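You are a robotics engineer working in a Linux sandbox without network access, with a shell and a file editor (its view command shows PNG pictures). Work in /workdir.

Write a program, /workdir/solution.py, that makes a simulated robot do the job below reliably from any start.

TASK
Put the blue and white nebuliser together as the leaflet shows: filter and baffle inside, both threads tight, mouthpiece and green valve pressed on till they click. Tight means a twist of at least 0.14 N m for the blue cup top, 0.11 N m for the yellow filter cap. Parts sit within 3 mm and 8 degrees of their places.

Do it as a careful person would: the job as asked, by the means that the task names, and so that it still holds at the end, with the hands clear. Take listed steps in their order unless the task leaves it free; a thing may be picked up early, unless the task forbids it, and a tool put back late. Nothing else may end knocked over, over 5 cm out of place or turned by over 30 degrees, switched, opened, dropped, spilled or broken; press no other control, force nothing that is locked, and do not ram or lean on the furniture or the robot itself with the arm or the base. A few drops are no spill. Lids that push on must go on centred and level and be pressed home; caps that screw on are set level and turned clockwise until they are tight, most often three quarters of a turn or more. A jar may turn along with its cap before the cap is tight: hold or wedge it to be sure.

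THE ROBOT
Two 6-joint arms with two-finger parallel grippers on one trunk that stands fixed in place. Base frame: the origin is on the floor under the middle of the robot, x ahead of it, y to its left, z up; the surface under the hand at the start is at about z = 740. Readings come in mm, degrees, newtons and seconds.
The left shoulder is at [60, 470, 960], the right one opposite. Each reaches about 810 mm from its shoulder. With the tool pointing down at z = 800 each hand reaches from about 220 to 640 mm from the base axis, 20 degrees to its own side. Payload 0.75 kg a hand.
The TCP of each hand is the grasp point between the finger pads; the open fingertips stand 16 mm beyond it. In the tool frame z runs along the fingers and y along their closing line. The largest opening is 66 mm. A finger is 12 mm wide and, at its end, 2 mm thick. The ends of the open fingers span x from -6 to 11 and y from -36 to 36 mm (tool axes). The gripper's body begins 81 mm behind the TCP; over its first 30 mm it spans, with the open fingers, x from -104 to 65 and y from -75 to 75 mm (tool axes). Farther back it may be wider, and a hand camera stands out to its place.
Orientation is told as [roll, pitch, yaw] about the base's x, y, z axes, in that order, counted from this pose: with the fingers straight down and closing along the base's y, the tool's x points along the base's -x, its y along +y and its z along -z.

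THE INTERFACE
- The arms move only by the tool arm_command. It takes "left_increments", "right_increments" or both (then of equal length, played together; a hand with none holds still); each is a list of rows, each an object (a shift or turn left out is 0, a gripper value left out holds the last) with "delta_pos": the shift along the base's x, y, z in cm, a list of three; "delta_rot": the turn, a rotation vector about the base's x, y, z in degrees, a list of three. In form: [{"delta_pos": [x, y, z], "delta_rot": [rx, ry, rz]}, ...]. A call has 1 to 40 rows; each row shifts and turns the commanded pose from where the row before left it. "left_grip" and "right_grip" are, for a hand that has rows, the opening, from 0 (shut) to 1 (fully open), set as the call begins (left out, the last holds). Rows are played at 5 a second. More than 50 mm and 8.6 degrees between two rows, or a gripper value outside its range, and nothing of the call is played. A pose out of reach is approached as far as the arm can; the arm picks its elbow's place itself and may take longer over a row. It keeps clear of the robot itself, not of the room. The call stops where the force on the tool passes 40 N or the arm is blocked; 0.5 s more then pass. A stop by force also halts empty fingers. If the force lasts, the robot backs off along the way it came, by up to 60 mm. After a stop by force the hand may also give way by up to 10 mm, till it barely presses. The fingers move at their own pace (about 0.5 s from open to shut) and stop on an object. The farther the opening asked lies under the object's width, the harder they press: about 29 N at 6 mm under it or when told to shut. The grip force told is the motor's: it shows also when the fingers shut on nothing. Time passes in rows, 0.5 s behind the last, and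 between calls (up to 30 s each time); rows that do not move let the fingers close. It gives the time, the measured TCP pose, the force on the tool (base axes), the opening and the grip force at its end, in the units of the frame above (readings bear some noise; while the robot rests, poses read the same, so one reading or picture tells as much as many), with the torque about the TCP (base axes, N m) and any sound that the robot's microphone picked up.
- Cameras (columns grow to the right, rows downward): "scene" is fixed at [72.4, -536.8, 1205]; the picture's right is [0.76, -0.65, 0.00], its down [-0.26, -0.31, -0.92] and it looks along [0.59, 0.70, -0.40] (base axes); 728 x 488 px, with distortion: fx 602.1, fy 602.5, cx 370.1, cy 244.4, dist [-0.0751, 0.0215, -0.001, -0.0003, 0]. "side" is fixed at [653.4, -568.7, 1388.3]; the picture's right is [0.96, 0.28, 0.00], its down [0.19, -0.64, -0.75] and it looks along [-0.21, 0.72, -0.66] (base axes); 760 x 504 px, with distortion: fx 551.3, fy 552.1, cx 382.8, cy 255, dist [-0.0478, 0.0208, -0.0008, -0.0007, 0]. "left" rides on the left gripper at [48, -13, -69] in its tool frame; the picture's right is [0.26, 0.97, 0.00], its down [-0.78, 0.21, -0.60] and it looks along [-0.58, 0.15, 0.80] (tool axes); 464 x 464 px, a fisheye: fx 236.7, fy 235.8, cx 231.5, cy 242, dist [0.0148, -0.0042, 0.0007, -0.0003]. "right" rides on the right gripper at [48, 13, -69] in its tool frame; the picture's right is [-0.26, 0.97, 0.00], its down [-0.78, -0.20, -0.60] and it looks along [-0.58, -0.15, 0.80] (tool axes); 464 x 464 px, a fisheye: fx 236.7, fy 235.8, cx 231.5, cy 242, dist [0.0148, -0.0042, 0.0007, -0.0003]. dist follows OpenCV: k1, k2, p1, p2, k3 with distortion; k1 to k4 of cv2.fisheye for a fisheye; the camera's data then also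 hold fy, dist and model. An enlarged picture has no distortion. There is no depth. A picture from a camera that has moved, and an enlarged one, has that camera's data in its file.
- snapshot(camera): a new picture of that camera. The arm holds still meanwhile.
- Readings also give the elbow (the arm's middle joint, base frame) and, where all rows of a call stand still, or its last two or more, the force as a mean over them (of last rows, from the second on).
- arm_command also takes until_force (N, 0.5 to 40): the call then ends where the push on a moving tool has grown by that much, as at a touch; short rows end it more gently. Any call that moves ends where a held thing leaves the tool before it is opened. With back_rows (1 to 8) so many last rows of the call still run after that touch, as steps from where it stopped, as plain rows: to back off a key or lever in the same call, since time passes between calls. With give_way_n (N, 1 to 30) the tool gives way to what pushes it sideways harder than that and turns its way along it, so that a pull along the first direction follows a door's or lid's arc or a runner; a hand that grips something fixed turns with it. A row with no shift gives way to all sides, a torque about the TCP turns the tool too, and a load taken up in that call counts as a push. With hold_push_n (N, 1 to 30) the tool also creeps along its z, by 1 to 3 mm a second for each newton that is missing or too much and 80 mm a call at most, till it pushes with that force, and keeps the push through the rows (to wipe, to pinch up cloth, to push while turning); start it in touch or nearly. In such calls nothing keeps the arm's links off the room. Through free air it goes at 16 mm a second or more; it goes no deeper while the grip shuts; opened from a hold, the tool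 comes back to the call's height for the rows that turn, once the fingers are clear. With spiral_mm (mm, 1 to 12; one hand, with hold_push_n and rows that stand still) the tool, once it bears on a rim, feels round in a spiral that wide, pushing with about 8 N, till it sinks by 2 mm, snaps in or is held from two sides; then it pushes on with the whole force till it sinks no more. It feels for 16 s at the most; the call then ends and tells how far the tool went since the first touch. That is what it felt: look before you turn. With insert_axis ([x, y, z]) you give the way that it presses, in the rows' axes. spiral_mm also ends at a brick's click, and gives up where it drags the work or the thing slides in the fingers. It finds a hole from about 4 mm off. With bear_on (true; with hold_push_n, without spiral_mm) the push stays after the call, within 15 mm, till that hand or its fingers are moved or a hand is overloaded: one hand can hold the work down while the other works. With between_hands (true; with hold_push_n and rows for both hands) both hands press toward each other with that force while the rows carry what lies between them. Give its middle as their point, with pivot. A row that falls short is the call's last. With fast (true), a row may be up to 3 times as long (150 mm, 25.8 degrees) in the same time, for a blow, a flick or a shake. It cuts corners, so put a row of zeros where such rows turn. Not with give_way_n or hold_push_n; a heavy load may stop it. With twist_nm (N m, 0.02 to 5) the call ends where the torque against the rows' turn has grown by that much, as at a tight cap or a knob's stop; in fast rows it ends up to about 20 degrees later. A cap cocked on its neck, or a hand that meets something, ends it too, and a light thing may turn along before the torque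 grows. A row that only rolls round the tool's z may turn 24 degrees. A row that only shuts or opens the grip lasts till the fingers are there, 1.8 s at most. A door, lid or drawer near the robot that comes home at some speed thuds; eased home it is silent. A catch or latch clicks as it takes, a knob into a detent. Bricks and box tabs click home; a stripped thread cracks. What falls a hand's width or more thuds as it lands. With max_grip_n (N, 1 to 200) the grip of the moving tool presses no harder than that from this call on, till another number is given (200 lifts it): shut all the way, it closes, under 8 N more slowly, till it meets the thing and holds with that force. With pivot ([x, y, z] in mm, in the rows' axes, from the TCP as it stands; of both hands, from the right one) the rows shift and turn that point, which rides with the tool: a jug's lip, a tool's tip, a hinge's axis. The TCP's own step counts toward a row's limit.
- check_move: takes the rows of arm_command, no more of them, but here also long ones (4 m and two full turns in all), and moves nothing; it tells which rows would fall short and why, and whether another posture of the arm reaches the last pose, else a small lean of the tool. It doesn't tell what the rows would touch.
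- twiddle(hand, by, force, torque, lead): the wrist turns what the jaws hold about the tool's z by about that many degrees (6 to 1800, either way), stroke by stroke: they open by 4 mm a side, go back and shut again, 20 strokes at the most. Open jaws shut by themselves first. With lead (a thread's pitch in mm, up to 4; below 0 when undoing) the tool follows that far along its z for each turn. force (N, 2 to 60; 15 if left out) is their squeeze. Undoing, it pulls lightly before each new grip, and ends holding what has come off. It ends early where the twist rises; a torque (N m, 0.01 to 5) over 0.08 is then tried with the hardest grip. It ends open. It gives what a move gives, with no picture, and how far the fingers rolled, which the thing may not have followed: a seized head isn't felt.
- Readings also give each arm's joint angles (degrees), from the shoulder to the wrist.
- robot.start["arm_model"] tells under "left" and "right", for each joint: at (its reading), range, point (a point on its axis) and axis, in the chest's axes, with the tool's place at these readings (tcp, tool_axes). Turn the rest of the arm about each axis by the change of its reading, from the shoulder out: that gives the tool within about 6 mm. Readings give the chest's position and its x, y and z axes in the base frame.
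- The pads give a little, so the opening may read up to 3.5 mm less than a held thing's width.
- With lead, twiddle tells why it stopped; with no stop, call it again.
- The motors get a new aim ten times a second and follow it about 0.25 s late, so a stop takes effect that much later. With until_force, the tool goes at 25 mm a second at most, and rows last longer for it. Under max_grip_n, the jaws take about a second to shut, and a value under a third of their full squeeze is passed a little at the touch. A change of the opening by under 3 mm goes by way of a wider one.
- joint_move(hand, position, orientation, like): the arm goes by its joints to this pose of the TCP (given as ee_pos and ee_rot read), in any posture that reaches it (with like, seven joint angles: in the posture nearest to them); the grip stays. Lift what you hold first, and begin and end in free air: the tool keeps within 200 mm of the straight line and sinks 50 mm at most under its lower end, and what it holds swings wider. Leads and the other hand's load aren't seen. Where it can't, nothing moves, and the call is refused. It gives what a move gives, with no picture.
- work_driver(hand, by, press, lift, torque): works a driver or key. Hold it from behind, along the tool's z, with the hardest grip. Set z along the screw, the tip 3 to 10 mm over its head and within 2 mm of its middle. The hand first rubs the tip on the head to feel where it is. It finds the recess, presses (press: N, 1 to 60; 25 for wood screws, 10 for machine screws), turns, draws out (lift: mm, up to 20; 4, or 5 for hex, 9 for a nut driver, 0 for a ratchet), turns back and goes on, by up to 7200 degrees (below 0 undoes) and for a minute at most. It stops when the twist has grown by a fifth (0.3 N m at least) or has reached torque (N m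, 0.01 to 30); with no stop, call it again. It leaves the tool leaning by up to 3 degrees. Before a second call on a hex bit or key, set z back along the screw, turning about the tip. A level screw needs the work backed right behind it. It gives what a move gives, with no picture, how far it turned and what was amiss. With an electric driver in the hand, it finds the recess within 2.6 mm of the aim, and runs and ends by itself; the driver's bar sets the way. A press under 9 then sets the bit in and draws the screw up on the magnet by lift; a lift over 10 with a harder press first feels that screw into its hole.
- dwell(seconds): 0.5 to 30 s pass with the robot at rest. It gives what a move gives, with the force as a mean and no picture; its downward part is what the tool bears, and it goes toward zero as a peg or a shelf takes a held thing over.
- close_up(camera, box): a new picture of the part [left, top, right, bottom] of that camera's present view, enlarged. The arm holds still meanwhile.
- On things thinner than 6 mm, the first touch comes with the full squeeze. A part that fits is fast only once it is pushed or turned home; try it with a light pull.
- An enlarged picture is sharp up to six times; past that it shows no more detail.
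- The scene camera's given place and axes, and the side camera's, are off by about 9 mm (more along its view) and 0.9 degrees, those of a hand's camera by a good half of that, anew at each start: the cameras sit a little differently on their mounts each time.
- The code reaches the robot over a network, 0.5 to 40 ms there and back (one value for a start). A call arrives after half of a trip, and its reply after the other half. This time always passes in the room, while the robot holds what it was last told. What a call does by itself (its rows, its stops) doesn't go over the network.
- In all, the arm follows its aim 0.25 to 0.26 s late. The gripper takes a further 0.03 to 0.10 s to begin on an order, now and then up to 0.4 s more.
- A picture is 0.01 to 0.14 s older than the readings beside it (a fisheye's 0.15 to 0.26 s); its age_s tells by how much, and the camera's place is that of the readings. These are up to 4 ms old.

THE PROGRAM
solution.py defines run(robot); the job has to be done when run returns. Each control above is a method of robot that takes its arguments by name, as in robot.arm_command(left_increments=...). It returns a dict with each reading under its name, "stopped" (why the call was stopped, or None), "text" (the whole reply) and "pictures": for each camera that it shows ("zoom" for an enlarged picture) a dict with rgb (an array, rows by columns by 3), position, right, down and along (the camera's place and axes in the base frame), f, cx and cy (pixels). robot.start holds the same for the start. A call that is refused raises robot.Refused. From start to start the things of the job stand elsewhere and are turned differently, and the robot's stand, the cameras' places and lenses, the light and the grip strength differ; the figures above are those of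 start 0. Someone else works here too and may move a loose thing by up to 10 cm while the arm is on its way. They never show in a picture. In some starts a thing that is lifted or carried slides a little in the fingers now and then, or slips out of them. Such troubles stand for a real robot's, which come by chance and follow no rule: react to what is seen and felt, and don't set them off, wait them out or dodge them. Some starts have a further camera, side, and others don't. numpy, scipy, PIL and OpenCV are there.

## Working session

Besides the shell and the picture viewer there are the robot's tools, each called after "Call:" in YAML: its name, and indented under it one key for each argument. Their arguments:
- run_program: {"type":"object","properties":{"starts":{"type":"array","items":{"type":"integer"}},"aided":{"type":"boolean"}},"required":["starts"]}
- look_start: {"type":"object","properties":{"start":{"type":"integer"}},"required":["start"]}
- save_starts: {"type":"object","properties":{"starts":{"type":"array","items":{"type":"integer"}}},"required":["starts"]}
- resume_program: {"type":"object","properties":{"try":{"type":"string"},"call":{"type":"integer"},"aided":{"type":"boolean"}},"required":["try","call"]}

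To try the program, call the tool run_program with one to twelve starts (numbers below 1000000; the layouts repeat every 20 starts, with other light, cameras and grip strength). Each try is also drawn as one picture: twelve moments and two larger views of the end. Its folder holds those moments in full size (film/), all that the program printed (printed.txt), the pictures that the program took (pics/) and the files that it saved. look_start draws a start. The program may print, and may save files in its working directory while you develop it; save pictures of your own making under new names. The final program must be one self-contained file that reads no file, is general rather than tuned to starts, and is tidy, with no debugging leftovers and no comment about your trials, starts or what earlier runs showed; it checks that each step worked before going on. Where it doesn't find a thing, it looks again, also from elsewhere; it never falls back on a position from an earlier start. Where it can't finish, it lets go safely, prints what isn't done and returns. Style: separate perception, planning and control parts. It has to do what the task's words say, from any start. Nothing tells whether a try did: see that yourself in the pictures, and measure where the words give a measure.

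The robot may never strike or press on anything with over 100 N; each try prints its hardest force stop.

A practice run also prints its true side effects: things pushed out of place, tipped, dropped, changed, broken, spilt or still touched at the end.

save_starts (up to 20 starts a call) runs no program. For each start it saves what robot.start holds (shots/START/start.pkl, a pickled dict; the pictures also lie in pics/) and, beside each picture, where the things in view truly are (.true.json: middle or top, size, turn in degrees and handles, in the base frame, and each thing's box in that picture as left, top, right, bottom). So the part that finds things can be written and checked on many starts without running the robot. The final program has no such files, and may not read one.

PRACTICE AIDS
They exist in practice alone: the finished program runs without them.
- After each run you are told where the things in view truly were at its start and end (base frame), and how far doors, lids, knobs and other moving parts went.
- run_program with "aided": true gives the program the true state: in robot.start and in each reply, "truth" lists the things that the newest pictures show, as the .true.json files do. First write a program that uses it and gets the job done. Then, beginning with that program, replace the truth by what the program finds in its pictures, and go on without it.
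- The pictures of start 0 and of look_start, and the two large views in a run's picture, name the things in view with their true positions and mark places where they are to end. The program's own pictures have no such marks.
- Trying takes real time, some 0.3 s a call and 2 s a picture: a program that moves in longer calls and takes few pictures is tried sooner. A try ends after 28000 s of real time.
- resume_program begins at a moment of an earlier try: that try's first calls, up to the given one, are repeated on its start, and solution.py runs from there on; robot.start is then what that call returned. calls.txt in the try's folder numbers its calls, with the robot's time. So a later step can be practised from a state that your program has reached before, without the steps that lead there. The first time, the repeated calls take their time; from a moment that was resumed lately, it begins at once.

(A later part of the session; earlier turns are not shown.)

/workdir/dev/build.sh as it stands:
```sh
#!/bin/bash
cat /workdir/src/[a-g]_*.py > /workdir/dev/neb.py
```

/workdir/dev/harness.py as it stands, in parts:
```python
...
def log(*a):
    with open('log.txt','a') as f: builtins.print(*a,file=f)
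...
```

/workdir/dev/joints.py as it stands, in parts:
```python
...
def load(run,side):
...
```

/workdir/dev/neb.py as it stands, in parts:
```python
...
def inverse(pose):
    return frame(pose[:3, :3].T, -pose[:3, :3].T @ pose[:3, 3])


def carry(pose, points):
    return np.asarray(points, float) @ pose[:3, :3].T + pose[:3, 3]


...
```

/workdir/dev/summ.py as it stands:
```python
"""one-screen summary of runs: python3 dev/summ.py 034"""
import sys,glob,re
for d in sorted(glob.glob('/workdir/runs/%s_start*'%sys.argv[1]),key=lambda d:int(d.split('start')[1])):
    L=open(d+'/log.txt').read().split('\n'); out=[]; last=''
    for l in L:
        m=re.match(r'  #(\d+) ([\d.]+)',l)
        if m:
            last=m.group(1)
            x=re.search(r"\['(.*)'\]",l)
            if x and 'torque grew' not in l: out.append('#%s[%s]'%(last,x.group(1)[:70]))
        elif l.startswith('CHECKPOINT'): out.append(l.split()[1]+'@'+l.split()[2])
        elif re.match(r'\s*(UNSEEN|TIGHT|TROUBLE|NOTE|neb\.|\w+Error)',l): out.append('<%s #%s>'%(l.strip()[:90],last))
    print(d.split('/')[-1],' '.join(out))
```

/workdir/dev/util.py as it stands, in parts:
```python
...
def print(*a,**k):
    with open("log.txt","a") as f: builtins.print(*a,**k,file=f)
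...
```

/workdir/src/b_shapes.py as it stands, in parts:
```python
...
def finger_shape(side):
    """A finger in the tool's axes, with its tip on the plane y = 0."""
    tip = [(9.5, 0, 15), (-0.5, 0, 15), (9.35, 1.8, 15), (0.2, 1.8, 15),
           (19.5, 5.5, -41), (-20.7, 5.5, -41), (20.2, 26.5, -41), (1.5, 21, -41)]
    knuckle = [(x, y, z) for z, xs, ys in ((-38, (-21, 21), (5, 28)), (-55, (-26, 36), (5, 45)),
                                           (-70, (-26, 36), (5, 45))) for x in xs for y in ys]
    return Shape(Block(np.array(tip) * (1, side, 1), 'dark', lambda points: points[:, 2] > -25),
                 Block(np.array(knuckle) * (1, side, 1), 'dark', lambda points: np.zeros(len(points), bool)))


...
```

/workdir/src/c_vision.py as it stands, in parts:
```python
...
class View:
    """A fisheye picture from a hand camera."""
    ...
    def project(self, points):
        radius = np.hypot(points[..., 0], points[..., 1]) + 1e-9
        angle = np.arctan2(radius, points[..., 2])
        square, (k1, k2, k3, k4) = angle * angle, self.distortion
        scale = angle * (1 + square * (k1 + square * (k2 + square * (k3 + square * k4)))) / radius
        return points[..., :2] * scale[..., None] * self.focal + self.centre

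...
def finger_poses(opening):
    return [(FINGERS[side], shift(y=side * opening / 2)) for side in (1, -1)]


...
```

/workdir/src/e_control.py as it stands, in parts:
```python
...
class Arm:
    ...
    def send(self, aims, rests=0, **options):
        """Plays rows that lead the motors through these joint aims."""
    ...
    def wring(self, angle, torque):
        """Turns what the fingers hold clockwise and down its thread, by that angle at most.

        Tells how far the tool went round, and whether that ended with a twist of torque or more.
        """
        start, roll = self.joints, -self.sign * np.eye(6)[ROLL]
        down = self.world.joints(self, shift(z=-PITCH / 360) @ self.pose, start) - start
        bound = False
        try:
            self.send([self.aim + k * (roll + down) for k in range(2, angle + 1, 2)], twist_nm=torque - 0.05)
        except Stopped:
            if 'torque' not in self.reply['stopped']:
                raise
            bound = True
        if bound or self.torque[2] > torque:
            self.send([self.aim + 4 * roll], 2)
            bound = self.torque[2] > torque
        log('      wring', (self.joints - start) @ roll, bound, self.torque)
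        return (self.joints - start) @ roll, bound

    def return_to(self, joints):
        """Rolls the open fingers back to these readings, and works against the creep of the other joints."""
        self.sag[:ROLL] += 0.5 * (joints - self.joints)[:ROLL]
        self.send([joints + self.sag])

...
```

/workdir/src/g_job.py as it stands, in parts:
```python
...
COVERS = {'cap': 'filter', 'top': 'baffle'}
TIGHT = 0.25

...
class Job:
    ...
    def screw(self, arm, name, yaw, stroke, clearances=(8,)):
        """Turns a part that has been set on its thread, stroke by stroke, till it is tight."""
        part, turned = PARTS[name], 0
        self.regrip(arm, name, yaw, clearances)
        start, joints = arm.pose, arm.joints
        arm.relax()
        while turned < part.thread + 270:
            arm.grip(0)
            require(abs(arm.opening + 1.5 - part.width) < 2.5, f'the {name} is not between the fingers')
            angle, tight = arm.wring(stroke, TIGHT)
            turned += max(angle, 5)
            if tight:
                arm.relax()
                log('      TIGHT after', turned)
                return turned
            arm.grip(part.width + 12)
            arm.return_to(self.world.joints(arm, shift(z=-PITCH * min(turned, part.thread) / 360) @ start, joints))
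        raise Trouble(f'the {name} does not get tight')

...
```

View /tmp/m.jpg

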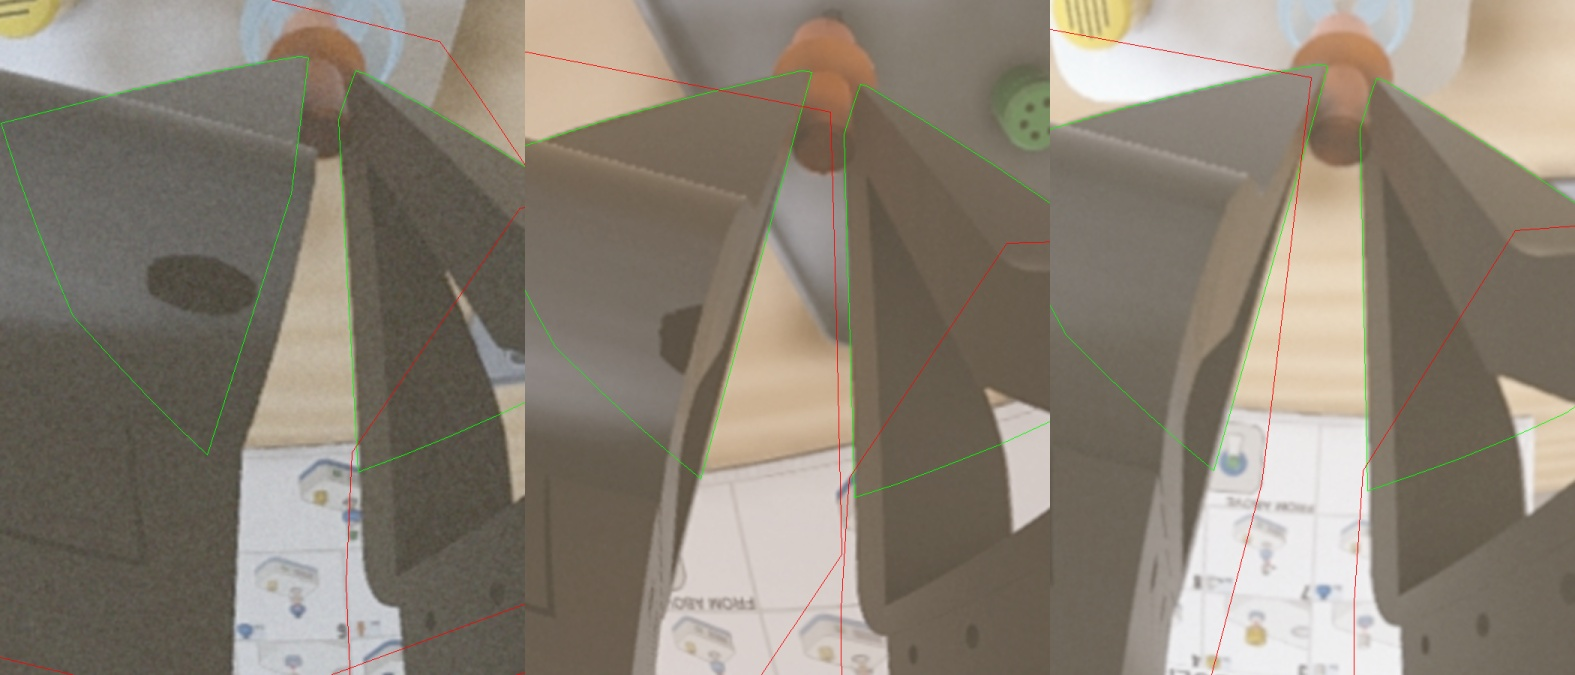

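```bash
cd /workdir; cat > /tmp/tri.py <<'E'
import sys; sys.path.insert(0,'/workdir/dev')
from harness import *
from scipy.optimize import least_squares
obs=[]
for run,n,side,uv in (('034_start5',211,'left',(315,150)),('034_start4',215,'left',(745-525,198)),('034_start0',None,'left',(1247-1050,175))):
    L=pickle.load(open('/workdir/runs/%s/log.pkl'%run,'rb')); _,job=pickle.load(open('/workdir/runs/%s/ck_cup.pkl'%run,'rb'))
    if n is None: n=[i for i,l in enumerate(L) if l[0]=='snapshot' and l[1]['camera']==side and abs(L[i-1][2]['left_gripper_width']-8.4)<1][1]
    arm=getattr(job,side); v=View(L[n][2]['pictures'][side]); op=L[n-1][2][side+'_gripper_width']
    p=(np.array(uv)/.75+(300,450)+.5)/3-.5
    obs.append((v,arm.mount,op,p))
f=lambda X: np.concatenate([v.project(carry(inverse(m),X+(0,-op/2,0)))-p for v,m,op,p in obs])
r=least_squares(f,(30,-8,-50)); print(r.x,r.fun)
E
python3 /tmp/tri.py
sed -i 's/for z, xs, ys in ((-38, (-21, 21), (5, 28)), (-55, (-26, 36), (5, 45)),/for z, xs, ys in ((-38, (-21, 21), (6, 28)), (-52, (-26, 30), (7, 45)),/; s/(-70, (-26, 36), (5, 45)))/(-70, (-26, 31), (7, 45)))/' src/b_shapes.py; sh dev/build.sh
cat > /tmp/mask.py <<'E'
import sys; sys.path.insert(0,'/workdir/dev')
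from harness import *
ims=[]
for run,side,w in (('034_start5','left',8.4),('034_start4','left',8.4),('034_start0','left',24.5),('034_start5','left',66),('034_start1','right',14.5),('034_start5','right',38)):
    L=pickle.load(open('/workdir/runs/%s/log.pkl'%run,'rb')); _,job=pickle.load(open('/workdir/runs/%s/ck_cup.pkl'%run,'rb'))
    n=[i for i,l in enumerate(L) if l[0]=='snapshot' and l[1]['camera']==side and abs(L[i-1][2][side+'_gripper_width']-w)<1][1]
    arm=getattr(job,side); v=View(L[n][2]['pictures'][side]); op=L[n-1][2][side+'_gripper_width']
    im=(255*(v.rgb/255.)**.6).astype(np.uint8)
    for sh,p in finger_poses(op):
        for k,h in enumerate(sh.hulls):
            pts=carry(inverse(arm.mount)@p,h); pts=pts[pts[:,2]>3]
            cv2.polylines(im,[cv2.convexHull(np.round(v.project(pts)).astype(np.int32))],True,(255,0,0) if k else (0,255,0),1)
    ims.append(im[120:])
cv2.imwrite('/tmp/m.jpg',np.vstack([np.hstack(ims[:3]),np.hstack(ims[3:])])[...,::-1])
E
python3 /tmp/mask.py
```

```text
[ 27.5  -6.5 -48.2] [-1.  -2.3  1.3  0.7 -0.3  1.4]
```

View /tmp/m.jpg

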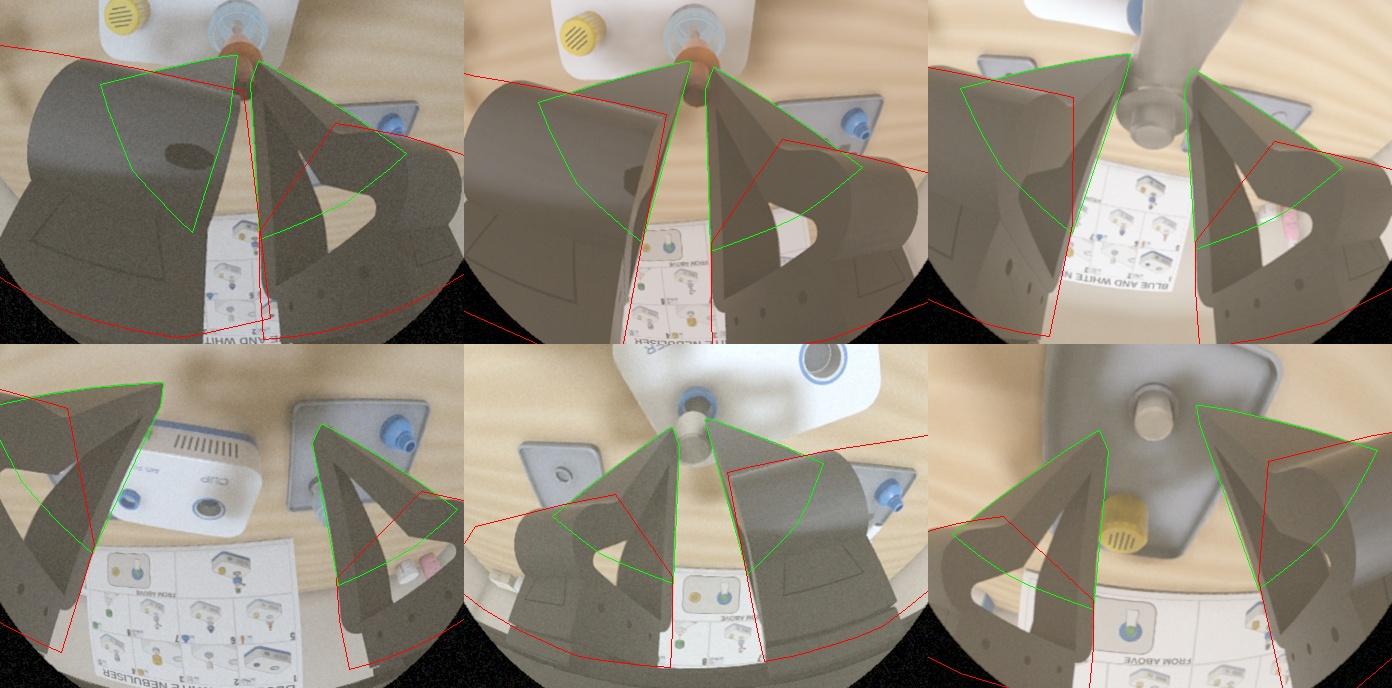

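```bash
cd /workdir; python3 - <<'E'
s=open('src/e_control.py').read()
a=s.index("        bound = False\n"); b=s.index("    def return_to")
s=s[:a]+'''        try:
            self.send([self.aim + k * (roll + down) for k in range(2, angle + 1, 2)], twist_nm=0.6 * torque)
        except Stopped:
            if 'torque' not in self.reply['stopped']:
                raise
            for step in (3, 1, 1, 1, 1, 1, 1):
                self.send([self.aim + step * roll], 2)
                if self.torque[2] > torque:
                    break
        log('      wring', (self.joints - start) @ roll, self.torque[2])
        return (self.joints - start) @ roll, self.torque[2] > torque

'''+s[b:]
open('src/e_control.py','w').write(s)
s=open('src/g_job.py').read()
s=s.replace("TIGHT = 0.25","TIGHT = 0.33")
s=s.replace("log('      TIGHT after', turned)","log('      TIGHT after %d, %.2f' % (turned, twist))").replace("            turned += max(angle, 5)\n","            turned += max(angle, 5)\n            twist = arm.torque[2]\n")
open('src/g_job.py','w').write(s)
E
sh dev/build.sh
```

```text
(no output)
```

Call:
run_program:
  starts: [8,9,10,11,12,13,14,15]
  aided: true

```text
start 8: the program ran to its end; ended at 127 s after 85 calls; force stops 0; side effects: none; picture: runs/035_start8/film.png
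truly, at the start (base frame, mm): nebuliser compressor middle [535.0, -27.0, 776.0], turned -79.0 degrees; white air filter middle [490.0, -207.0, 756.0], turned -87.0 degrees; medicine cup middle [582.0, 149.0, 775.0], turned -88.0 degrees; orange baffle middle [500.0, 147.0, 769.0], turned -88.0 degrees; yellow filter cap middle [570.0, -204.0, 757.0], turned -87.0 degrees; blue cup top middle [496.0, 239.0, 764.0], turned -88.0 degrees; white mouthpiece middle [573.0, 242.0, 765.0], turned -88.0 degrees; green valve cap middle [540.0, 196.0, 752.0], turned -88.0 degrees; air filter tray middle [530.0, -206.0, 746.0], turned -87.0 degrees; nebuliser parts tray middle [540.0, 196.0, 748.0], turned -88.0 degrees
truly, at the end (base frame, mm): nebuliser compressor middle [336.0, -28.0, 776.0], turned -71.0 degrees; white air filter middle [490.0, -207.0, 756.0], turned -87.0 degrees; medicine cup middle [582.0, 149.0, 775.0], turned -88.0 degrees; orange baffle middle [500.0, 147.0, 769.0], turned -88.0 degrees; yellow filter cap middle [570.0, -204.0, 757.0], turned -87.0 degrees; blue cup top middle [496.0, 239.0, 764.0], turned -88.0 degrees; white mouthpiece middle [573.0, 242.0, 765.0], turned -88.0 degrees; green valve cap middle [540.0, 196.0, 752.0], turned -88.0 degrees; nebuliser parts tray middle [540.0, 196.0, 748.0], turned -88.0 degrees; air filter tray middle [530.0, -206.0, 746.0], turned -87.0 degrees
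neb.Trouble: the compressor does not come within reach

start 9: the program ran to its end; ended at 817 s after 472 calls; force stops 0; side effects: none; picture: runs/035_start9/film.png
truly, at the start (base frame, mm): nebuliser compressor middle [542.0, -27.0, 776.0], turned -115.0 degrees; white air filter middle [505.0, -205.0, 756.0], turned -90.0 degrees; medicine cup middle [585.0, 147.0, 775.0], turned -90.0 degrees; orange baffle middle [503.0, 147.0, 769.0], turned -90.0 degrees; yellow filter cap middle [585.0, -205.0, 757.0], turned -90.0 degrees; blue cup top middle [503.0, 240.0, 764.0], turned -90.0 degrees; white mouthpiece middle [580.0, 240.0, 765.0], turned -90.0 degrees; green valve cap middle [545.0, 195.0, 752.0], turned -90.0 degrees; air filter tray middle [545.0, -205.0, 746.0], turned -90.0 degrees; nebuliser parts tray middle [545.0, 195.0, 748.0], turned -90.0 degrees
truly, at the end (base frame, mm): nebuliser compressor middle [319.0, -23.0, 776.0], turned -110.0 degrees; white air filter middle [309.0, -73.0, 814.0], turned -102.0 degrees; medicine cup middle [340.0, 10.0, 817.0], turned -79.0 degrees; orange baffle middle [339.0, 10.0, 839.0], turned -75.0 degrees; yellow filter cap middle [309.0, -72.0, 816.0], turned 22.0 degrees; blue cup top middle [340.0, 10.0, 858.0], turned 86.0 degrees; white mouthpiece middle [324.0, 16.0, 888.0], turned -111.0 degrees; green valve cap middle [340.0, 10.0, 908.0], turned -81.0 degrees; air filter tray middle [545.0, -205.0, 746.0], turned -90.0 degrees; nebuliser parts tray middle [544.0, 195.0, 748.0], turned -90.0 degrees
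truly, parts that move: baby oil bottle flip lid turns from 0 (shut) to 150 (open) degrees: -0 at the start, -0 to -0 on the way, -0 at the end

start 10: the program ran to its end; ended at 788 s after 453 calls; force stops 0; side effects: none; picture: runs/035_start10/film.png
truly, at the start (base frame, mm): nebuliser compressor middle [559.0, -32.0, 776.0], turned -95.0 degrees; white air filter middle [505.0, -205.0, 756.0], turned -90.0 degrees; medicine cup middle [585.0, 147.0, 775.0], turned -90.0 degrees; orange baffle middle [503.0, 147.0, 769.0], turned -90.0 degrees; yellow filter cap middle [585.0, -205.0, 757.0], turned -90.0 degrees; blue cup top middle [503.0, 240.0, 764.0], turned -90.0 degrees; white mouthpiece middle [580.0, 240.0, 765.0], turned -90.0 degrees; green valve cap middle [545.0, 195.0, 752.0], turned -90.0 degrees; air filter tray middle [545.0, -205.0, 746.0], turned -90.0 degrees; nebuliser parts tray middle [545.0, 195.0, 748.0], turned -90.0 degrees
truly, at the end (base frame, mm): nebuliser compressor middle [326.0, -27.0, 776.0], turned -89.0 degrees; white air filter middle [336.0, -76.0, 814.0], turned -101.0 degrees; medicine cup middle [334.0, 11.0, 817.0], turned -76.0 degrees; orange baffle middle [334.0, 11.0, 839.0], turned -69.0 degrees; yellow filter cap middle [336.0, -76.0, 816.0], turned -114.0 degrees; blue cup top middle [334.0, 11.0, 858.0], turned 52.0 degrees; white mouthpiece middle [317.0, 11.0, 888.0], turned -87.0 degrees; green valve cap middle [334.0, 11.0, 908.0], turned -81.0 degrees; air filter tray middle [545.0, -205.0, 746.0], turned -90.0 degrees; nebuliser parts tray middle [545.0, 195.0, 748.0], turned -90.0 degrees

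start 11: the program ran to its end; ended at 781 s after 459 calls; force stops 0; side effects: none; picture: runs/035_start11/film.png
truly, at the start (base frame, mm): nebuliser compressor middle [540.0, -35.0, 776.0], turned -82.0 degrees; white air filter middle [505.0, -205.0, 756.0], turned -90.0 degrees; medicine cup middle [585.0, 147.0, 775.0], turned -90.0 degrees; orange baffle middle [503.0, 147.0, 769.0], turned -90.0 degrees; yellow filter cap middle [585.0, -205.0, 757.0], turned -90.0 degrees; blue cup top middle [503.0, 240.0, 764.0], turned -90.0 degrees; white mouthpiece middle [580.0, 240.0, 765.0], turned -90.0 degrees; green valve cap middle [545.0, 195.0, 752.0], turned -90.0 degrees; nebuliser parts tray middle [545.0, 195.0, 748.0], turned -90.0 degrees
truly, at the end (base frame, mm): nebuliser compressor middle [326.0, -28.0, 776.0], turned -76.0 degrees; white air filter middle [346.0, -74.0, 814.0], turned -101.0 degrees; medicine cup middle [325.0, 11.0, 817.0], turned -79.0 degrees; orange baffle middle [325.0, 10.0, 839.0], turned -72.0 degrees; yellow filter cap middle [346.0, -75.0, 816.0], turned -97.0 degrees; blue cup top middle [325.0, 11.0, 858.0], turned 97.0 degrees; white mouthpiece middle [309.0, 7.0, 888.0], turned -76.0 degrees; green valve cap middle [325.0, 11.0, 908.0], turned -104.0 degrees; air filter tray middle [545.0, -205.0, 746.0], turned -90.0 degrees; nebuliser parts tray middle [544.0, 196.0, 748.0], turned -90.0 degrees

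start 12: the program ran to its end; ended at 792 s after 468 calls; force stops 0; side effects: none; picture: runs/035_start12/film.png
truly, at the start (base frame, mm): nebuliser compressor middle [530.0, -10.0, 776.0], turned -83.0 degrees; white air filter middle [505.0, -205.0, 756.0], turned -90.0 degrees; medicine cup middle [585.0, 147.0, 775.0], turned -90.0 degrees; orange baffle middle [503.0, 147.0, 769.0], turned -90.0 degrees; yellow filter cap middle [585.0, -205.0, 757.0], turned -90.0 degrees; blue cup top middle [503.0, 240.0, 764.0], turned -90.0 degrees; white mouthpiece middle [580.0, 240.0, 765.0], turned -90.0 degrees; green valve cap middle [545.0, 195.0, 752.0], turned -90.0 degrees; nebuliser parts tray middle [545.0, 195.0, 748.0], turned -90.0 degrees; air filter tray middle [545.0, -205.0, 746.0], turned -90.0 degrees
truly, at the end (base frame, mm): nebuliser compressor middle [348.0, -30.0, 776.0], turned -69.0 degrees; white air filter middle [373.0, -73.0, 814.0], turned -101.0 degrees; medicine cup middle [342.0, 8.0, 817.0], turned -78.0 degrees; orange baffle middle [342.0, 8.0, 839.0], turned -74.0 degrees; yellow filter cap middle [373.0, -74.0, 816.0], turned -97.0 degrees; blue cup top middle [342.0, 8.0, 858.0], turned 97.0 degrees; white mouthpiece middle [326.0, 2.0, 888.0], turned -69.0 degrees; green valve cap middle [342.0, 8.0, 908.0], turned -81.0 degrees; nebuliser parts tray middle [543.0, 196.0, 748.0], turned -91.0 degrees; air filter tray middle [545.0, -205.0, 746.0], turned -90.0 degrees

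start 13: the program ran to its end; ended at 109 s after 78 calls; force stops 0; side effects: none; picture: runs/035_start13/film.png
truly, at the start (base frame, mm): nebuliser compressor middle [547.0, -39.0, 776.0], turned -88.0 degrees; white air filter middle [505.0, -205.0, 756.0], turned -90.0 degrees; medicine cup middle [585.0, 147.0, 775.0], turned -90.0 degrees; orange baffle middle [503.0, 147.0, 769.0], turned -90.0 degrees; yellow filter cap middle [585.0, -205.0, 757.0], turned -90.0 degrees; blue cup top middle [503.0, 240.0, 764.0], turned -90.0 degrees; white mouthpiece middle [580.0, 240.0, 765.0], turned -90.0 degrees; green valve cap middle [545.0, 195.0, 752.0], turned -90.0 degrees; air filter tray middle [545.0, -205.0, 746.0], turned -90.0 degrees; nebuliser parts tray middle [545.0, 195.0, 748.0], turned -90.0 degrees
truly, at the end (base frame, mm): nebuliser compressor middle [526.0, -26.0, 776.0], turned -80.0 degrees; white air filter middle [328.0, -86.0, 748.0], turned -168.0 degrees; medicine cup middle [585.0, 147.0, 775.0], turned -90.0 degrees; orange baffle middle [503.0, 147.0, 769.0], turned -90.0 degrees; yellow filter cap middle [585.0, -205.0, 757.0], turned -90.0 degrees; blue cup top middle [503.0, 240.0, 764.0], turned -90.0 degrees; white mouthpiece middle [580.0, 240.0, 765.0], turned -90.0 degrees; green valve cap middle [545.0, 195.0, 752.0], turned -90.0 degrees; air filter tray middle [545.0, -205.0, 746.0], turned -90.0 degrees; nebuliser parts tray middle [545.0, 195.0, 748.0], turned -90.0 degrees
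neb.Trouble: the filter does not show in its place

start 14: the program ran to its end; ended at 776 s after 452 calls; force stops 0; side effects: none; picture: runs/035_start14/film.png
truly, at the start (base frame, mm): nebuliser compressor middle [539.0, -17.0, 776.0], turned -92.0 degrees; white air filter middle [505.0, -205.0, 756.0], turned -90.0 degrees; medicine cup middle [580.0, 140.0, 775.0], turned -95.0 degrees; orange baffle middle [498.0, 147.0, 769.0], turned -95.0 degrees; yellow filter cap middle [585.0, -205.0, 757.0], turned -90.0 degrees; blue cup top middle [507.0, 240.0, 764.0], turned -95.0 degrees; white mouthpiece middle [583.0, 233.0, 765.0], turned -95.0 degrees; green valve cap middle [545.0, 191.0, 752.0], turned -95.0 degrees; nebuliser parts tray middle [545.0, 191.0, 748.0], turned -95.0 degrees; air filter tray middle [545.0, -205.0, 746.0], turned -90.0 degrees
truly, at the end (base frame, mm): nebuliser compressor middle [324.0, -34.0, 776.0], turned -91.0 degrees; white air filter middle [332.0, -84.0, 814.0], turned -101.0 degrees; medicine cup middle [333.0, 3.0, 817.0], turned -97.0 degrees; orange baffle middle [333.0, 3.0, 839.0], turned -53.0 degrees; yellow filter cap middle [332.0, -84.0, 816.0], turned -140.0 degrees; blue cup top middle [333.0, 3.0, 858.0], turned 88.0 degrees; white mouthpiece middle [316.0, 4.0, 888.0], turned -92.0 degrees; green valve cap middle [333.0, 3.0, 908.0], turned -86.0 degrees; nebuliser parts tray middle [543.0, 192.0, 748.0], turned -95.0 degrees; air filter tray middle [544.0, -205.0, 746.0], turned -90.0 degrees

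start 15: the program ran to its end; ended at 676 s after 386 calls; force stops 0; side effects: neb top is still touched; picture: runs/035_start15/film.png
truly, at the start (base frame, mm): nebuliser compressor middle [516.0, -6.0, 776.0], turned -91.0 degrees; white air filter middle [505.0, -205.0, 756.0], turned -90.0 degrees; medicine cup middle [591.0, 149.0, 775.0], turned -92.0 degrees; orange baffle middle [509.0, 152.0, 769.0], turned -92.0 degrees; yellow filter cap middle [585.0, -205.0, 757.0], turned -90.0 degrees; blue cup top middle [512.0, 245.0, 764.0], turned -92.0 degrees; white mouthpiece middle [589.0, 242.0, 765.0], turned -92.0 degrees; green valve cap middle [552.0, 199.0, 752.0], turned -92.0 degrees; air filter tray middle [545.0, -205.0, 746.0], turned -90.0 degrees; nebuliser parts tray middle [552.0, 199.0, 748.0], turned -92.0 degrees
truly, at the end (base frame, mm): nebuliser compressor middle [341.0, -16.0, 776.0], turned -83.0 degrees; white air filter middle [356.0, -64.0, 814.0], turned -102.0 degrees; medicine cup middle [346.0, 19.0, 818.0], turned -88.0 degrees; orange baffle middle [348.0, 16.0, 840.0], turned -81.0 degrees; yellow filter cap middle [355.0, -65.0, 816.0], turned -98.0 degrees; blue cup top middle [350.0, 12.0, 859.0], turned 88.0 degrees; white mouthpiece middle [588.0, 243.0, 765.0], turned -93.0 degrees; green valve cap middle [551.0, 199.0, 752.0], turned -93.0 degrees; nebuliser parts tray middle [551.0, 199.0, 748.0], turned -93.0 degrees; air filter tray middle [545.0, -205.0, 746.0], turned -90.0 degrees
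neb.Trouble: the mouthpiece does not show
```

```bash
cd /workdir; python3 dev/summ.py 035 | cut -c1-420; echo; grep -v '^  #' runs/035_start8/log.txt | cut -c1-150 | head -24;  grep -v '^  #' runs/035_start13/log.txt | cut -c1-150 | head -16
```

```text
035_start8 <neb.Trouble: the compressor does not come within reach #84>
035_start9 fetched@39 filter@77 cap@115 <TIGHT after 969, 0.39 #157> captight@163 cup@214 baffle@250 top@291 <TIGHT after 539, 0.45 #374> toptight@385 #421[heard: snap] mouthpiece@429 #463[heard: snap] valve@471
035_start10 fetched@35 filter@79 cap@114 <TIGHT after 749, 0.38 #145> captight@151 cup@193 baffle@232 top@273 <TIGHT after 585, 0.36 #362> toptight@373 #404[heard: snap] mouthpiece@412 #446[heard: snap] valve@452
035_start11 fetched@35 filter@79 cap@119 <TIGHT after 730, 0.37 #153> captight@159 cup@202 baffle@242 top@280 <TIGHT after 540, 0.36 #364> toptight@375 #411[heard: snap] mouthpiece@417 #451[heard: snap] valve@458
035_start12 fetched@35 filter@82 cap@117 <TIGHT after 730, 0.41 #149> captight@155 cup@195 baffle@242 top@283 <TIGHT after 541, 0.36 #368> toptight@379 #418[heard: snap] mouthpiece@427 #459[heard: snap] valve@467
035_start13 fetched@35 <neb.Trouble: the filter does not show in its place #77>
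035_start14 fetched@35 filter@75 cap@119 <TIGHT after 772, 0.40 #147> captight@153 cup@197 baffle@236 top@276 <TIGHT after 543, 0.38 #358> toptight@369 #401[heard: snap] mouthpiece@409 #443[heard: snap] valve@451
035_start15 fetched@35 filter@76 cap@118 <TIGHT after 733, 0.34 #152> captight@158 cup@200 baffle@244 top@287 <TIGHT after 542, 0.44 #372> toptight@383 <neb.Trouble: the mouthpiece does not show #385>

LOOK #17 left ('compressor',) 2.5s err [ 0.  -0.1 -0.1 -0.1 -2.4  0.  -0.1  0.1 -0.3  0.   0.   0.   0.  -0.  -0. ]
     +compressor sh 0.77 sc 0.87 [541.9 -29.5 740. ] yaw -79.9  TRUE [535. -27. 740.] yaw -79.0 tilt 0
LOOK #20 left ('compressor',) 0.2s err [ 0.1 -0.  -0.  -0.4 -2.6  1.2 -0.1  0.1 -0.7 -0.1 -0.   0.2 -0.  -0.   0. ]
     +compressor sh 0.77 sc 0.86 [543.7 -27.3 740. ] yaw -78.7  TRUE [535. -27. 740.] yaw -79.0 tilt 0
LOOK #23 left ('compressor',) 0.1s err [ 0.1 -0.  -0.1 -0.3 -2.8  1.3 -0.1  0.1 -1.  -0.1 -0.   0.1  0.  -0.1 -0. ]
     +compressor sh 0.77 sc 0.87 [544.1 -27.8 740. ] yaw -78.6  TRUE [535. -27. 740.] yaw -79.0 tilt 0
LOOK #34 left ('compressor',) 0.1s err [-0.1 -0.1  0.  -0.6 -2.9  1.5 -0.1  0.1 -1.5 -0.   0.   0.2 -0.1 -0.1 -0. ]
     +compressor sh 0.77 sc 0.87 [348.9 -25.4 740. ] yaw -71.2  TRUE [337. -26. 740.] yaw -72.0 tilt 0
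LOOK #37 left ('compressor',) 0.1s err [-0.1 -0.1  0.1 -0.5 -2.9  1.5 -0.1  0.  -1.3 -0.1 -0.3 -0.3  0.1 -0.   0. ]
     +compressor sh 0.88 sc 0.92 [349.1 -24.3 740. ] yaw -71.0  TRUE [337. -26. 740.] yaw -72.0 tilt 0
LOOK #40 left ('compressor',) 0.1s err [-0.  -0.2  0.1 -0.4 -2.8  1.5 -0.1  0.  -1.5 -0.1 -0.1 -0.1  0.1  0.   0. ]
     +compressor sh 0.84 sc 0.92 [347.9 -24.7 740. ] yaw -71.1  TRUE [337. -26. 740.] yaw -72.0 tilt 0
LOOK #51 left ('compressor',) 0.2s err [-0.2 -0.2  0.1 -0.6 -2.9  1.6 -0.1  0.  -1.5  0.   0.   0.1 -0.1 -0.1  0. ]
     +compressor sh 0.77 sc 0.88 [349.2 -24.8 740. ] yaw -71.1  TRUE [337. -26. 740.] yaw -72.0 tilt 0
LOOK #54 left ('compressor',) 0.1s err [-0.2 -0.2  0.2 -0.5 -2.9  1.6 -0.2  0.  -1.5 -0.1 -0.3 -0.2  0.1 -0.   0. ]
     +compressor sh 0.88 sc 0.92 [349.6 -24.  740. ] yaw -70.9  TRUE [337. -26. 740.] yaw -72.0 tilt 0
LOOK #57 left ('compressor',) 0.1s err [-0.2 -0.2  0.2 -0.4 -2.8  1.6 -0.2 -0.  -1.7 -0.2 -0.1  0.   0.1  0.   0. ]
     +compressor sh 0.83 sc 0.92 [349. -24. 740.] yaw -70.9  TRUE [337. -26. 740.] yaw -72.0 tilt 0
LOOK #68 left ('compressor',) 0.1s err [-0.2 -0.3  0.2 -0.6 -2.8  1.6 -0.2  0.  -2.   0.   0.   0.2 -0.1 -0.1  0. ]
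     +compressor sh 0.77 sc 0.88 [349.5 -24.  740. ] yaw -70.9  TRUE [337. -26. 740.] yaw -72.0 tilt 0
LOOK #71 left ('compressor',) 0.1s err [-0.2 -0.3  0.3 -0.5 -2.8  1.7 -0.2 -0.  -2.  -0.1 -0.2 -0.1  0.1 -0.   0. ]
     +compressor sh 0.88 sc 0.92 [349.8 -23.5 740. ] yaw -70.8  TRUE [337. -26. 740.] yaw -72.0 tilt 0
LOOK #74 left ('compressor',) 0.1s err [-0.2 -0.3  0.3 -0.4 -2.8  1.6 -0.2 -0.  -2.  -0.  -0.1 -0.1  0.1 -0.   0. ]
     +compressor sh 0.84 sc 0.92 [349.3 -23.7 740. ] yaw -70.8  TRUE [337. -26. 740.] yaw -72.0 tilt 0
LOOK #17 left ('compressor',) 2.4s err [-0.  -0.1 -0.   0.7 -0.5  0.1 -0.   0.   0.   0.   0.  -0.   0.  -0.  -0. ]
     +compressor sh 0.74 sc 0.88 [543.4 -45.7 740. ] yaw -89.7  TRUE [547. -39. 740.] yaw -88.0 tilt 0
LOOK #20 left ('compressor',) 0.1s err [ 0.  -0.1  0.   0.4 -0.4  2.  -0.  -0.  -1.1 -0.3 -0.   0.3 -0.  -0.1  0. ]
     +compressor sh 0.89 sc 0.90 [546.1 -39.8 740. ] yaw -88.0  TRUE [547. -39. 740.] yaw -88.0 tilt 0
LOOK #23 left ('compressor',) 0.1s err [-0.  -0.1  0.   0.5 -0.7  2.1 -0.   0.  -1.   0.1  0.2 -0.   0.1 -0.1  0. ]
     +compressor sh 0.80 sc 0.85 [546.6 -40.7 740. ] yaw -87.7  TRUE [547. -39. 740.] yaw -88.0 tilt 0
LOOK #34 left ('compressor',) 1.6s err [-0.  -0.1  0.   0.5 -0.7  2.1 -0.   0.  -1.   0.   0.   0.   0.   0.   0. ]
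     -compressor sh 0.91 sc 0.06 [323.9 -39.4 740. ] yaw -88.3  TRUE [526. -26. 740.] yaw -80.0 tilt 0
CHECKPOINT fetched 35
LOOK #38 right ('compressor',) 2.0s err [0. 0. 0. 0. 0. 0. 0. 0. 0. 0. 0. 0. 0. 0. 0.]
     -compressor sh 0.84 sc 0.08 [323.9 -39.4 740. ] yaw -88.3  TRUE [526. -26. 740.] yaw -80.0 tilt 0
LOOK #41 right ('filter', 'cap') 1.4s err [ 0.1 -0.3 -0.1 -1.6  1.7  0.  -0.   0.1  0.9  0.   0.  -0.   0.   0.   0. ]
     -compressor sh 0.20 sc 0.04 [323.9 -39.4 740. ] yaw -88.3  TRUE [526. -26. 740.] yaw -80.0 tilt 0
     +filter     sh 1.00 sc 0.92 [ 493.6 -207.2  744.2] yaw 0.0  TRUE [ 505. -205.  744.] yaw -90.0 tilt 0
     +cap        sh 1.00 sc 0.82 [ 572.2 -213.8  743.6] yaw -0.0  TRUE [ 585. -205.  744.] yaw -90.0 tilt 0
LOOK #44 right ('filter',) 0.3s err [ 0.2  0.2  0.  -4.7  0.4 -0.  -0.2  0.2  0.5  0.2  0.1  0.2 -0.   0.   0. ]
```

```bash
cd /workdir; grep -E '^  #(2[2-9]|3[0-3]|4[1-8]) ' runs/035_start8/log.txt | cut -c1-150; echo;  grep -E '^  #(2[2-9]|3[0-3]) ' runs/035_start13/log.txt | cut -c1-150; echo; sed -n '/TIGHT after 542/,$p' runs/035_start15/log.txt | cut -c1-170 | head -44; grep -A1 'wring' runs/035_start9/log.txt | head -14 | cut -c1-150
```

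```text
  #22 25.0 l 1 [534.1, 20.7, 840.1] [0.0, -25.1, -43.9] F [0.0, -0.7, 1.2] T [0.05, 0.04, 0.01] w 50.1 0.1  
  #24 26.7 l 5 [536.8, 19.6, 823.6] [0.1, -25.1, -44.5] F [-2.5, 2.4, 0.6] T [0.06, 0.13, -0.02] w 3.9 0.0 {'left_grip': 0.06} 
  #25 28.5 l 6 [537.2, 19.3, 807.4] [0.1, -25.5, -44.4] F [-0.3, 0.1, 2.0] T [0.05, 0.09, -0.04] w 3.9 0.1  
  #26 34.0 l 1 [537.8, 18.0, 808.5] [0.4, -25.9, -44.3] F [-0.9, 0.5, 6.3] T [0.03, 0.01, 0.02] w 16.0 0.1 {'left_grip': 0.61} 
  #27 38.8 l 21 [356.1, 27.9, 812.2] [2.2, -27.0, -41.4] F [9.4, -2.4, -2.5] T [0.09, -0.09, 0.16] w 22.1 0.1  
  #28 40.2 l 4 [344.4, 24.9, 812.7] [2.2, -26.7, -41.3] F [10.4, 2.3, 0.9] T [-0.19, -0.37, 0.37] w 22.4 0.1  
  #29 41.1 l 2 [340.1, 22.3, 813.2] [2.2, -26.5, -41.7] F [-2.2, 0.9, -0.9] T [0.06, 0.18, 0.06] w 22.7 0.0  
  #30 42.1 l 1 [344.3, 24.5, 813.7] [2.4, -26.6, -41.3] F [-0.3, 1.6, -0.4] T [-0.12, -0.01, 0.01] w 4.2 0.2 {'left_grip': 0.06} 
  #31 43.8 l 6 [344.7, 24.8, 854.7] [2.5, -26.7, -41.4] F [-0.4, -0.8, -2.5] T [-0.1, -0.02, -0.02] w 4.2 0.0  
  #32 47.0 l 13 [304.2, 37.3, 900.9] [2.3, 2.2, -1.5] F [-2.0, 4.2, -0.4] T [-0.07, -0.04, 0.01] w 65.5 0.0 {'left_grip': 1.0} 
  #33 47.8 l 1 [304.3, 37.3, 900.9] [2.3, 2.2, -1.5] F [-2.4, 3.0, 0.0] T [-0.07, -0.06, -0.01] w 65.5 0.1  
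  #41 56.0 l 5 [340.4, 18.0, 826.0] [-0.2, 2.8, -59.6] F [0.4, -1.1, 0.6] T [0.07, 0.09, 0.0] w 3.4 0.0 {'left_grip': 0.06} 
  #42 57.8 l 6 [338.8, 16.7, 809.8] [-0.3, 2.8, -59.6] F [0.9, 0.1, 0.9] T [0.12, -0.02, 0.0] w 3.4 0.0  
  #43 63.3 l 1 [339.0, 17.1, 810.1] [-0.3, 2.8, -59.4] F [-0.1, 1.1, 6.8] T [0.05, -0.04, 0.04] w 16.5 0.1 {'left_grip': 0.61} 
  #44 64.7 l 4 [339.3, 17.5, 810.5] [-0.2, 3.3, -58.5] F [-1.0, 7.9, 1.5] T [-0.18, -0.12, -0.05] w 17.1 0.0  
  #45 66.1 l 4 [339.3, 17.6, 810.5] [0.0, 3.3, -58.3] F [2.7, 9.3, 10.3] T [-0.07, 0.31, -0.16] w 17.1 0.1  
  #46 66.8 l 1 [339.3, 17.3, 810.5] [0.1, 3.3, -58.3] F [0.7, 0.4, 1.4] T [-0.18, 0.1, 0.0] w 17.1 0.1  
  #47 68.3 l 1 [339.3, 17.3, 810.6] [0.1, 3.3, -58.3] F [1.0, -0.9, -0.1] T [-0.02, 0.04, -0.01] w 4.2 0.0 {'left_grip': 0.06} 
  #48 70.1 l 6 [338.8, 17.9, 849.3] [0.1, 3.7, -58.3] F [0.8, -0.5, -1.2] T [-0.1, -0.01, 0.02] w 4.2 0.2  

  #22 25.2 l 1 [548.1, 4.3, 839.6] [1.3, -31.3, -46.3] F [-4.0, 3.8, 1.1] T [-0.05, -0.02, 0.03] w 50.0 0.0  
  #24 26.8 l 5 [548.0, 4.0, 823.4] [1.9, -30.8, -46.6] F [-4.3, 4.5, 1.7] T [0.02, 0.08, -0.03] w 3.9 0.1 {'left_grip': 0.06} 
  #25 28.2 l 4 [549.8, 1.8, 809.1] [1.9, -31.0, -46.5] F [-4.0, 4.4, 2.0] T [0.06, 0.12, 0.01] w 3.8 0.1  
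  #26 33.7 l 1 [551.3, 1.1, 811.4] [2.0, -31.5, -46.4] F [-2.9, 3.5, 5.7] T [0.03, 0.06, 0.01] w 16.0 0.1 {'left_grip': 0.61} 
  #27 38.7 l 22 [333.4, 3.7, 820.6] [1.7, -33.0, -46.5] F [1.7, -3.3, -2.5] T [0.03, 0.05, 0.04] w 39.8 0.1  
  #28 40.0 l 4 [330.9, 6.8, 817.4] [1.9, -32.7, -46.5] F [1.3, -2.9, -1.4] T [-0.05, -0.01, -0.05] w 39.8 0.0  
  #29 40.9 l 1 [331.6, 5.3, 819.1] [1.6, -33.0, -46.2] F [0.8, 0.1, -1.4] T [0.07, 0.02, 0.03] w 39.8 0.0  
  #30 41.8 l 1 [330.3, 4.0, 819.5] [1.4, -32.9, -46.6] F [-0.2, -0.4, -1.0] T [0.03, 0.01, -0.03] w 3.6 0.1 {'left_grip': 0.06} 
  #31 43.5 l 6 [331.4, 0.3, 865.8] [0.8, -34.0, -46.1] F [-0.5, -0.1, -2.2] T [-0.06, 0.0, -0.06] w 3.6 0.1  
  #32 46.9 l 14 [309.4, 32.6, 900.7] [1.0, 0.2, -2.8] F [-2.9, 4.1, -0.5] T [-0.04, -0.06, -0.01] w 65.9 0.1 {'left_grip': 1.0} 
  #33 47.6 l 1 [309.5, 32.5, 900.7] [0.9, 0.2, -2.8] F [-1.0, 4.1, 0.0] T [-0.05, -0.04, -0.04] w 65.9 0.1  

      TIGHT after 542, 0.44
  #373 646.5 r 1 [342.6, 23.9, 856.5] [0.0, -0.8, 102.6] F [0.0, 1.2, -0.4] T [-0.05, 0.04, -0.02] w 60.0 0.0 {'right_grip': 0.91} 
  #374 649.5 r 12 [342.0, 22.9, 920.8] [0.5, -0.3, 102.8] F [-2.7, -5.1, -0.9] T [0.05, -0.05, 0.03] w 60.0 0.0  
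  #375 651.9 r 9 [344.3, -104.3, 923.6] [0.2, -0.5, 104.0] F [3.5, 4.6, -0.8] T [-0.05, 0.07, 0.01] w 60.0 0.1  
  #376 652.6 r joint_move [345.1, -102.9, 923.3] [-0.1, -0.9, 103.2] F [1.4, 1.2, -0.3] T [-0.01, -0.04, 0.05] w 60.0 0.1 {'hand': 'right', 'position': [346.38164901775, 
  #377 657.7 r 22 [268.4, -284.6, 964.4] [1.4, -1.0, -4.1] F [1.9, 3.0, 0.8] T [0.01, -0.02, 0.0] w 60.0 0.0  
  #378 658.6 l 1 [324.2, 23.6, 817.8] [0.1, 69.6, 84.4] F [1.2, 0.4, -1.0] T [-0.11, -0.01, -0.05] w 65.7 0.1 {'left_grip': 1.0} 
  #379 660.8 l 8 [325.9, 69.0, 838.8] [-1.3, 69.7, 82.6] F [2.8, -2.1, -1.3] T [0.1, -0.03, 0.09] w 65.7 0.1  
  #380 661.5 l 1 [326.0, 69.4, 838.8] [-1.2, 69.7, 82.7] F [0.8, -2.7, -1.9] T [0.08, -0.01, 0.06] w 65.7 0.1  
LOOK #381 left () 0.5s err [-1.1 -0.2 -0.1  4.5 -1.6 -1.3  0.6  1.3 -0.3  0.1  0.1 -0.1  0.  -0.   0. ]
     +compressor sh 0.48 sc 0.90 [343.8 -20.5 740. ] yaw -83.5  TRUE [341. -16. 740.] yaw -83.0 tilt 0
     +cap        sh 0.35 sc 0.78 [357.5 -69.5 801.5] yaw -8.0 in compressor [50.3  8.1 61.5] tilt [ 0.1 -0.6] TRUE [355. -65. 802.] yaw -98.0 tilt 0
     -cup        sh 0.27 sc 0.11 [347.7  18.1 786.3] yaw 11.0 in compressor [-37.9   8.2  46.3] tilt [ 0.1 -0.4] TRUE [345.  22. 786.] yaw -82.0 tilt 0
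     +top        sh 1.00 sc 0.86 [347.7  17.9 837.4] yaw 11.0 in cup [ 0.3 -0.1 51.1] tilt [0.2 0. ] TRUE [345.  22. 838.] yaw 94.0 tilt 0
     -mouthpiece sh 0.78 sc 0.16 [384.8  41.6 744. ] yaw 10.7  TRUE [605.  242.1 744. ] yaw -93.0 tilt 0
  #382 664.2 l 8 [327.5, 140.5, 918.0] [-0.2, 69.3, 83.6] F [2.5, -1.8, -2.1] T [0.07, -0.02, 0.06] w 65.7 0.1  
  #383 669.8 l 25 [394.1, 175.7, 919.5] [4.5, -0.3, -1.8] F [-1.1, 2.4, 0.5] T [0.03, 0.08, 0.04] w 65.7 0.0  
CHECKPOINT toptight 383
  #384 674.8 l 22 [391.1, 52.8, 851.8] [-2.9, -3.4, 99.2] F [-2.9, 8.7, 6.0] T [-0.23, 0.18, -0.16] w 47.7 0.1 {'left_grip': 0.73} 
  #385 675.5 l 1 [391.3, 52.6, 851.8] [-3.0, -3.4, 99.4] F [-3.2, 7.7, 6.5] T [-0.21, 0.2, -0.08] w 47.4 0.0  
LOOK #386 left ('mouthpiece',) 4.3s err [-1.1 -0.2 -0.1  4.6 -1.5 -1.4  0.6  1.3  0.  -0.5  0.2 -0.2 -0.1 -0.1  0.1]
     +compressor sh 0.33 sc 0.86 [344.2 -20.8 740. ] yaw -83.6  TRUE [341. -16. 740.] yaw -83.0 tilt 0
     +cap        sh 0.62 sc 0.89 [357.8 -69.9 801.5] yaw -8.0 in compressor [50.3  8.1 61.5] tilt [ 0.1 -0.6] TRUE [355. -65. 802.] yaw -98.0 tilt 0
     -cup        sh 0.22 sc 0.22 [348.   17.8 786.3] yaw 10.9 in compressor [-37.9   8.2  46.3] tilt [ 0.1 -0.4] TRUE [346.  19. 783.] yaw -88.0 tilt 10
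     -top        sh 0.67 sc 0.06 [348.   17.6 837.5] yaw 10.9 in cup [ 0.3 -0.1 51.1] tilt [0.2 0.1] TRUE [350.  12. 834.] yaw 88.0 tilt 10
     -mouthpiece sh 1.00 sc 0.20 [384.8  41.6 744. ] yaw 10.7  TRUE [605.  242.1 744. ] yaw -93.0 tilt 0
     +valve      sh 0.57 sc 0.85 [555.8 193.9 744.2] yaw -0.0  TRUE [551. 199. 744.] yaw -93.0 tilt 0
Traceback (most recent call last):
  File "/workdir/dev/harness.py", line 64, in launch
    body(job) if body else job.run()
                           ~~~~~~~^^
  File "/workdir/dev/neb.py", line 1081, in run
    self.fit('mouthpiece')
    ~~~~~~~~^^^^^^^^^^^^^^
  File "/workdir/dev/neb.py", line 1237, in fit
    self.pick(name)
    ~~~~~~~~~^^^^^^
  File "/workdir/dev/neb.py", line 1173, in pick
    self.grasp(arm, name, grasp, point)
    ~~~~~~~~~~^^^^^^^^^^^^^^^^^^^^^^^^^
  File "/workdir/dev/neb.py", line 1156, in grasp
    self.approach(arm, name, pose, [tallness(name) + clearance - part.grip for clearance in clearances],
    ~~~~~~~~~~~~~^^^^^^^^^^^^^^^^^^^^^^^^^^^^^^^^^^^^^^^^^^^^^^^^^^^^^^^^^^^^^^^^^^^^^^^^^^^^^^^^^^^^^^^
--
      wring 239.73236618924813 0.01
  #134 227.9 r 1 [310.3, -71.7, 830.3] [1.6, -0.9, -99.7] F [-0.6, -1.1, -0.6] T [0.05, -0.08, 0.02] w 43.8 0.1 {'right_grip': 0.67} 
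--
      wring 239.0760233559115 0.05
  #140 262.2 r 1 [311.5, -71.6, 829.2] [2.0, -1.0, -100.2] F [-1.7, -1.5, -0.3] T [0.08, 0.0, 0.01] w 44.2 0.1 {'right_grip': 0.67} 
--
      wring 238.63149579597916 0.19
  #146 297.0 r 1 [311.3, -73.0, 827.7] [1.8, -1.4, -99.0] F [-0.7, -1.1, -1.1] T [0.07, -0.03, -0.01] w 44.2 0.2 {'right_grip': 0.67} 
--
      wring 12.533431136108078 0.39
  #157 315.5 r 1 [310.8, -71.1, 827.1] [-0.4, 1.8, 127.0] F [-1.9, -2.6, 0.2] T [0.31, -0.08, -0.03] w 30.1 25.8  
```

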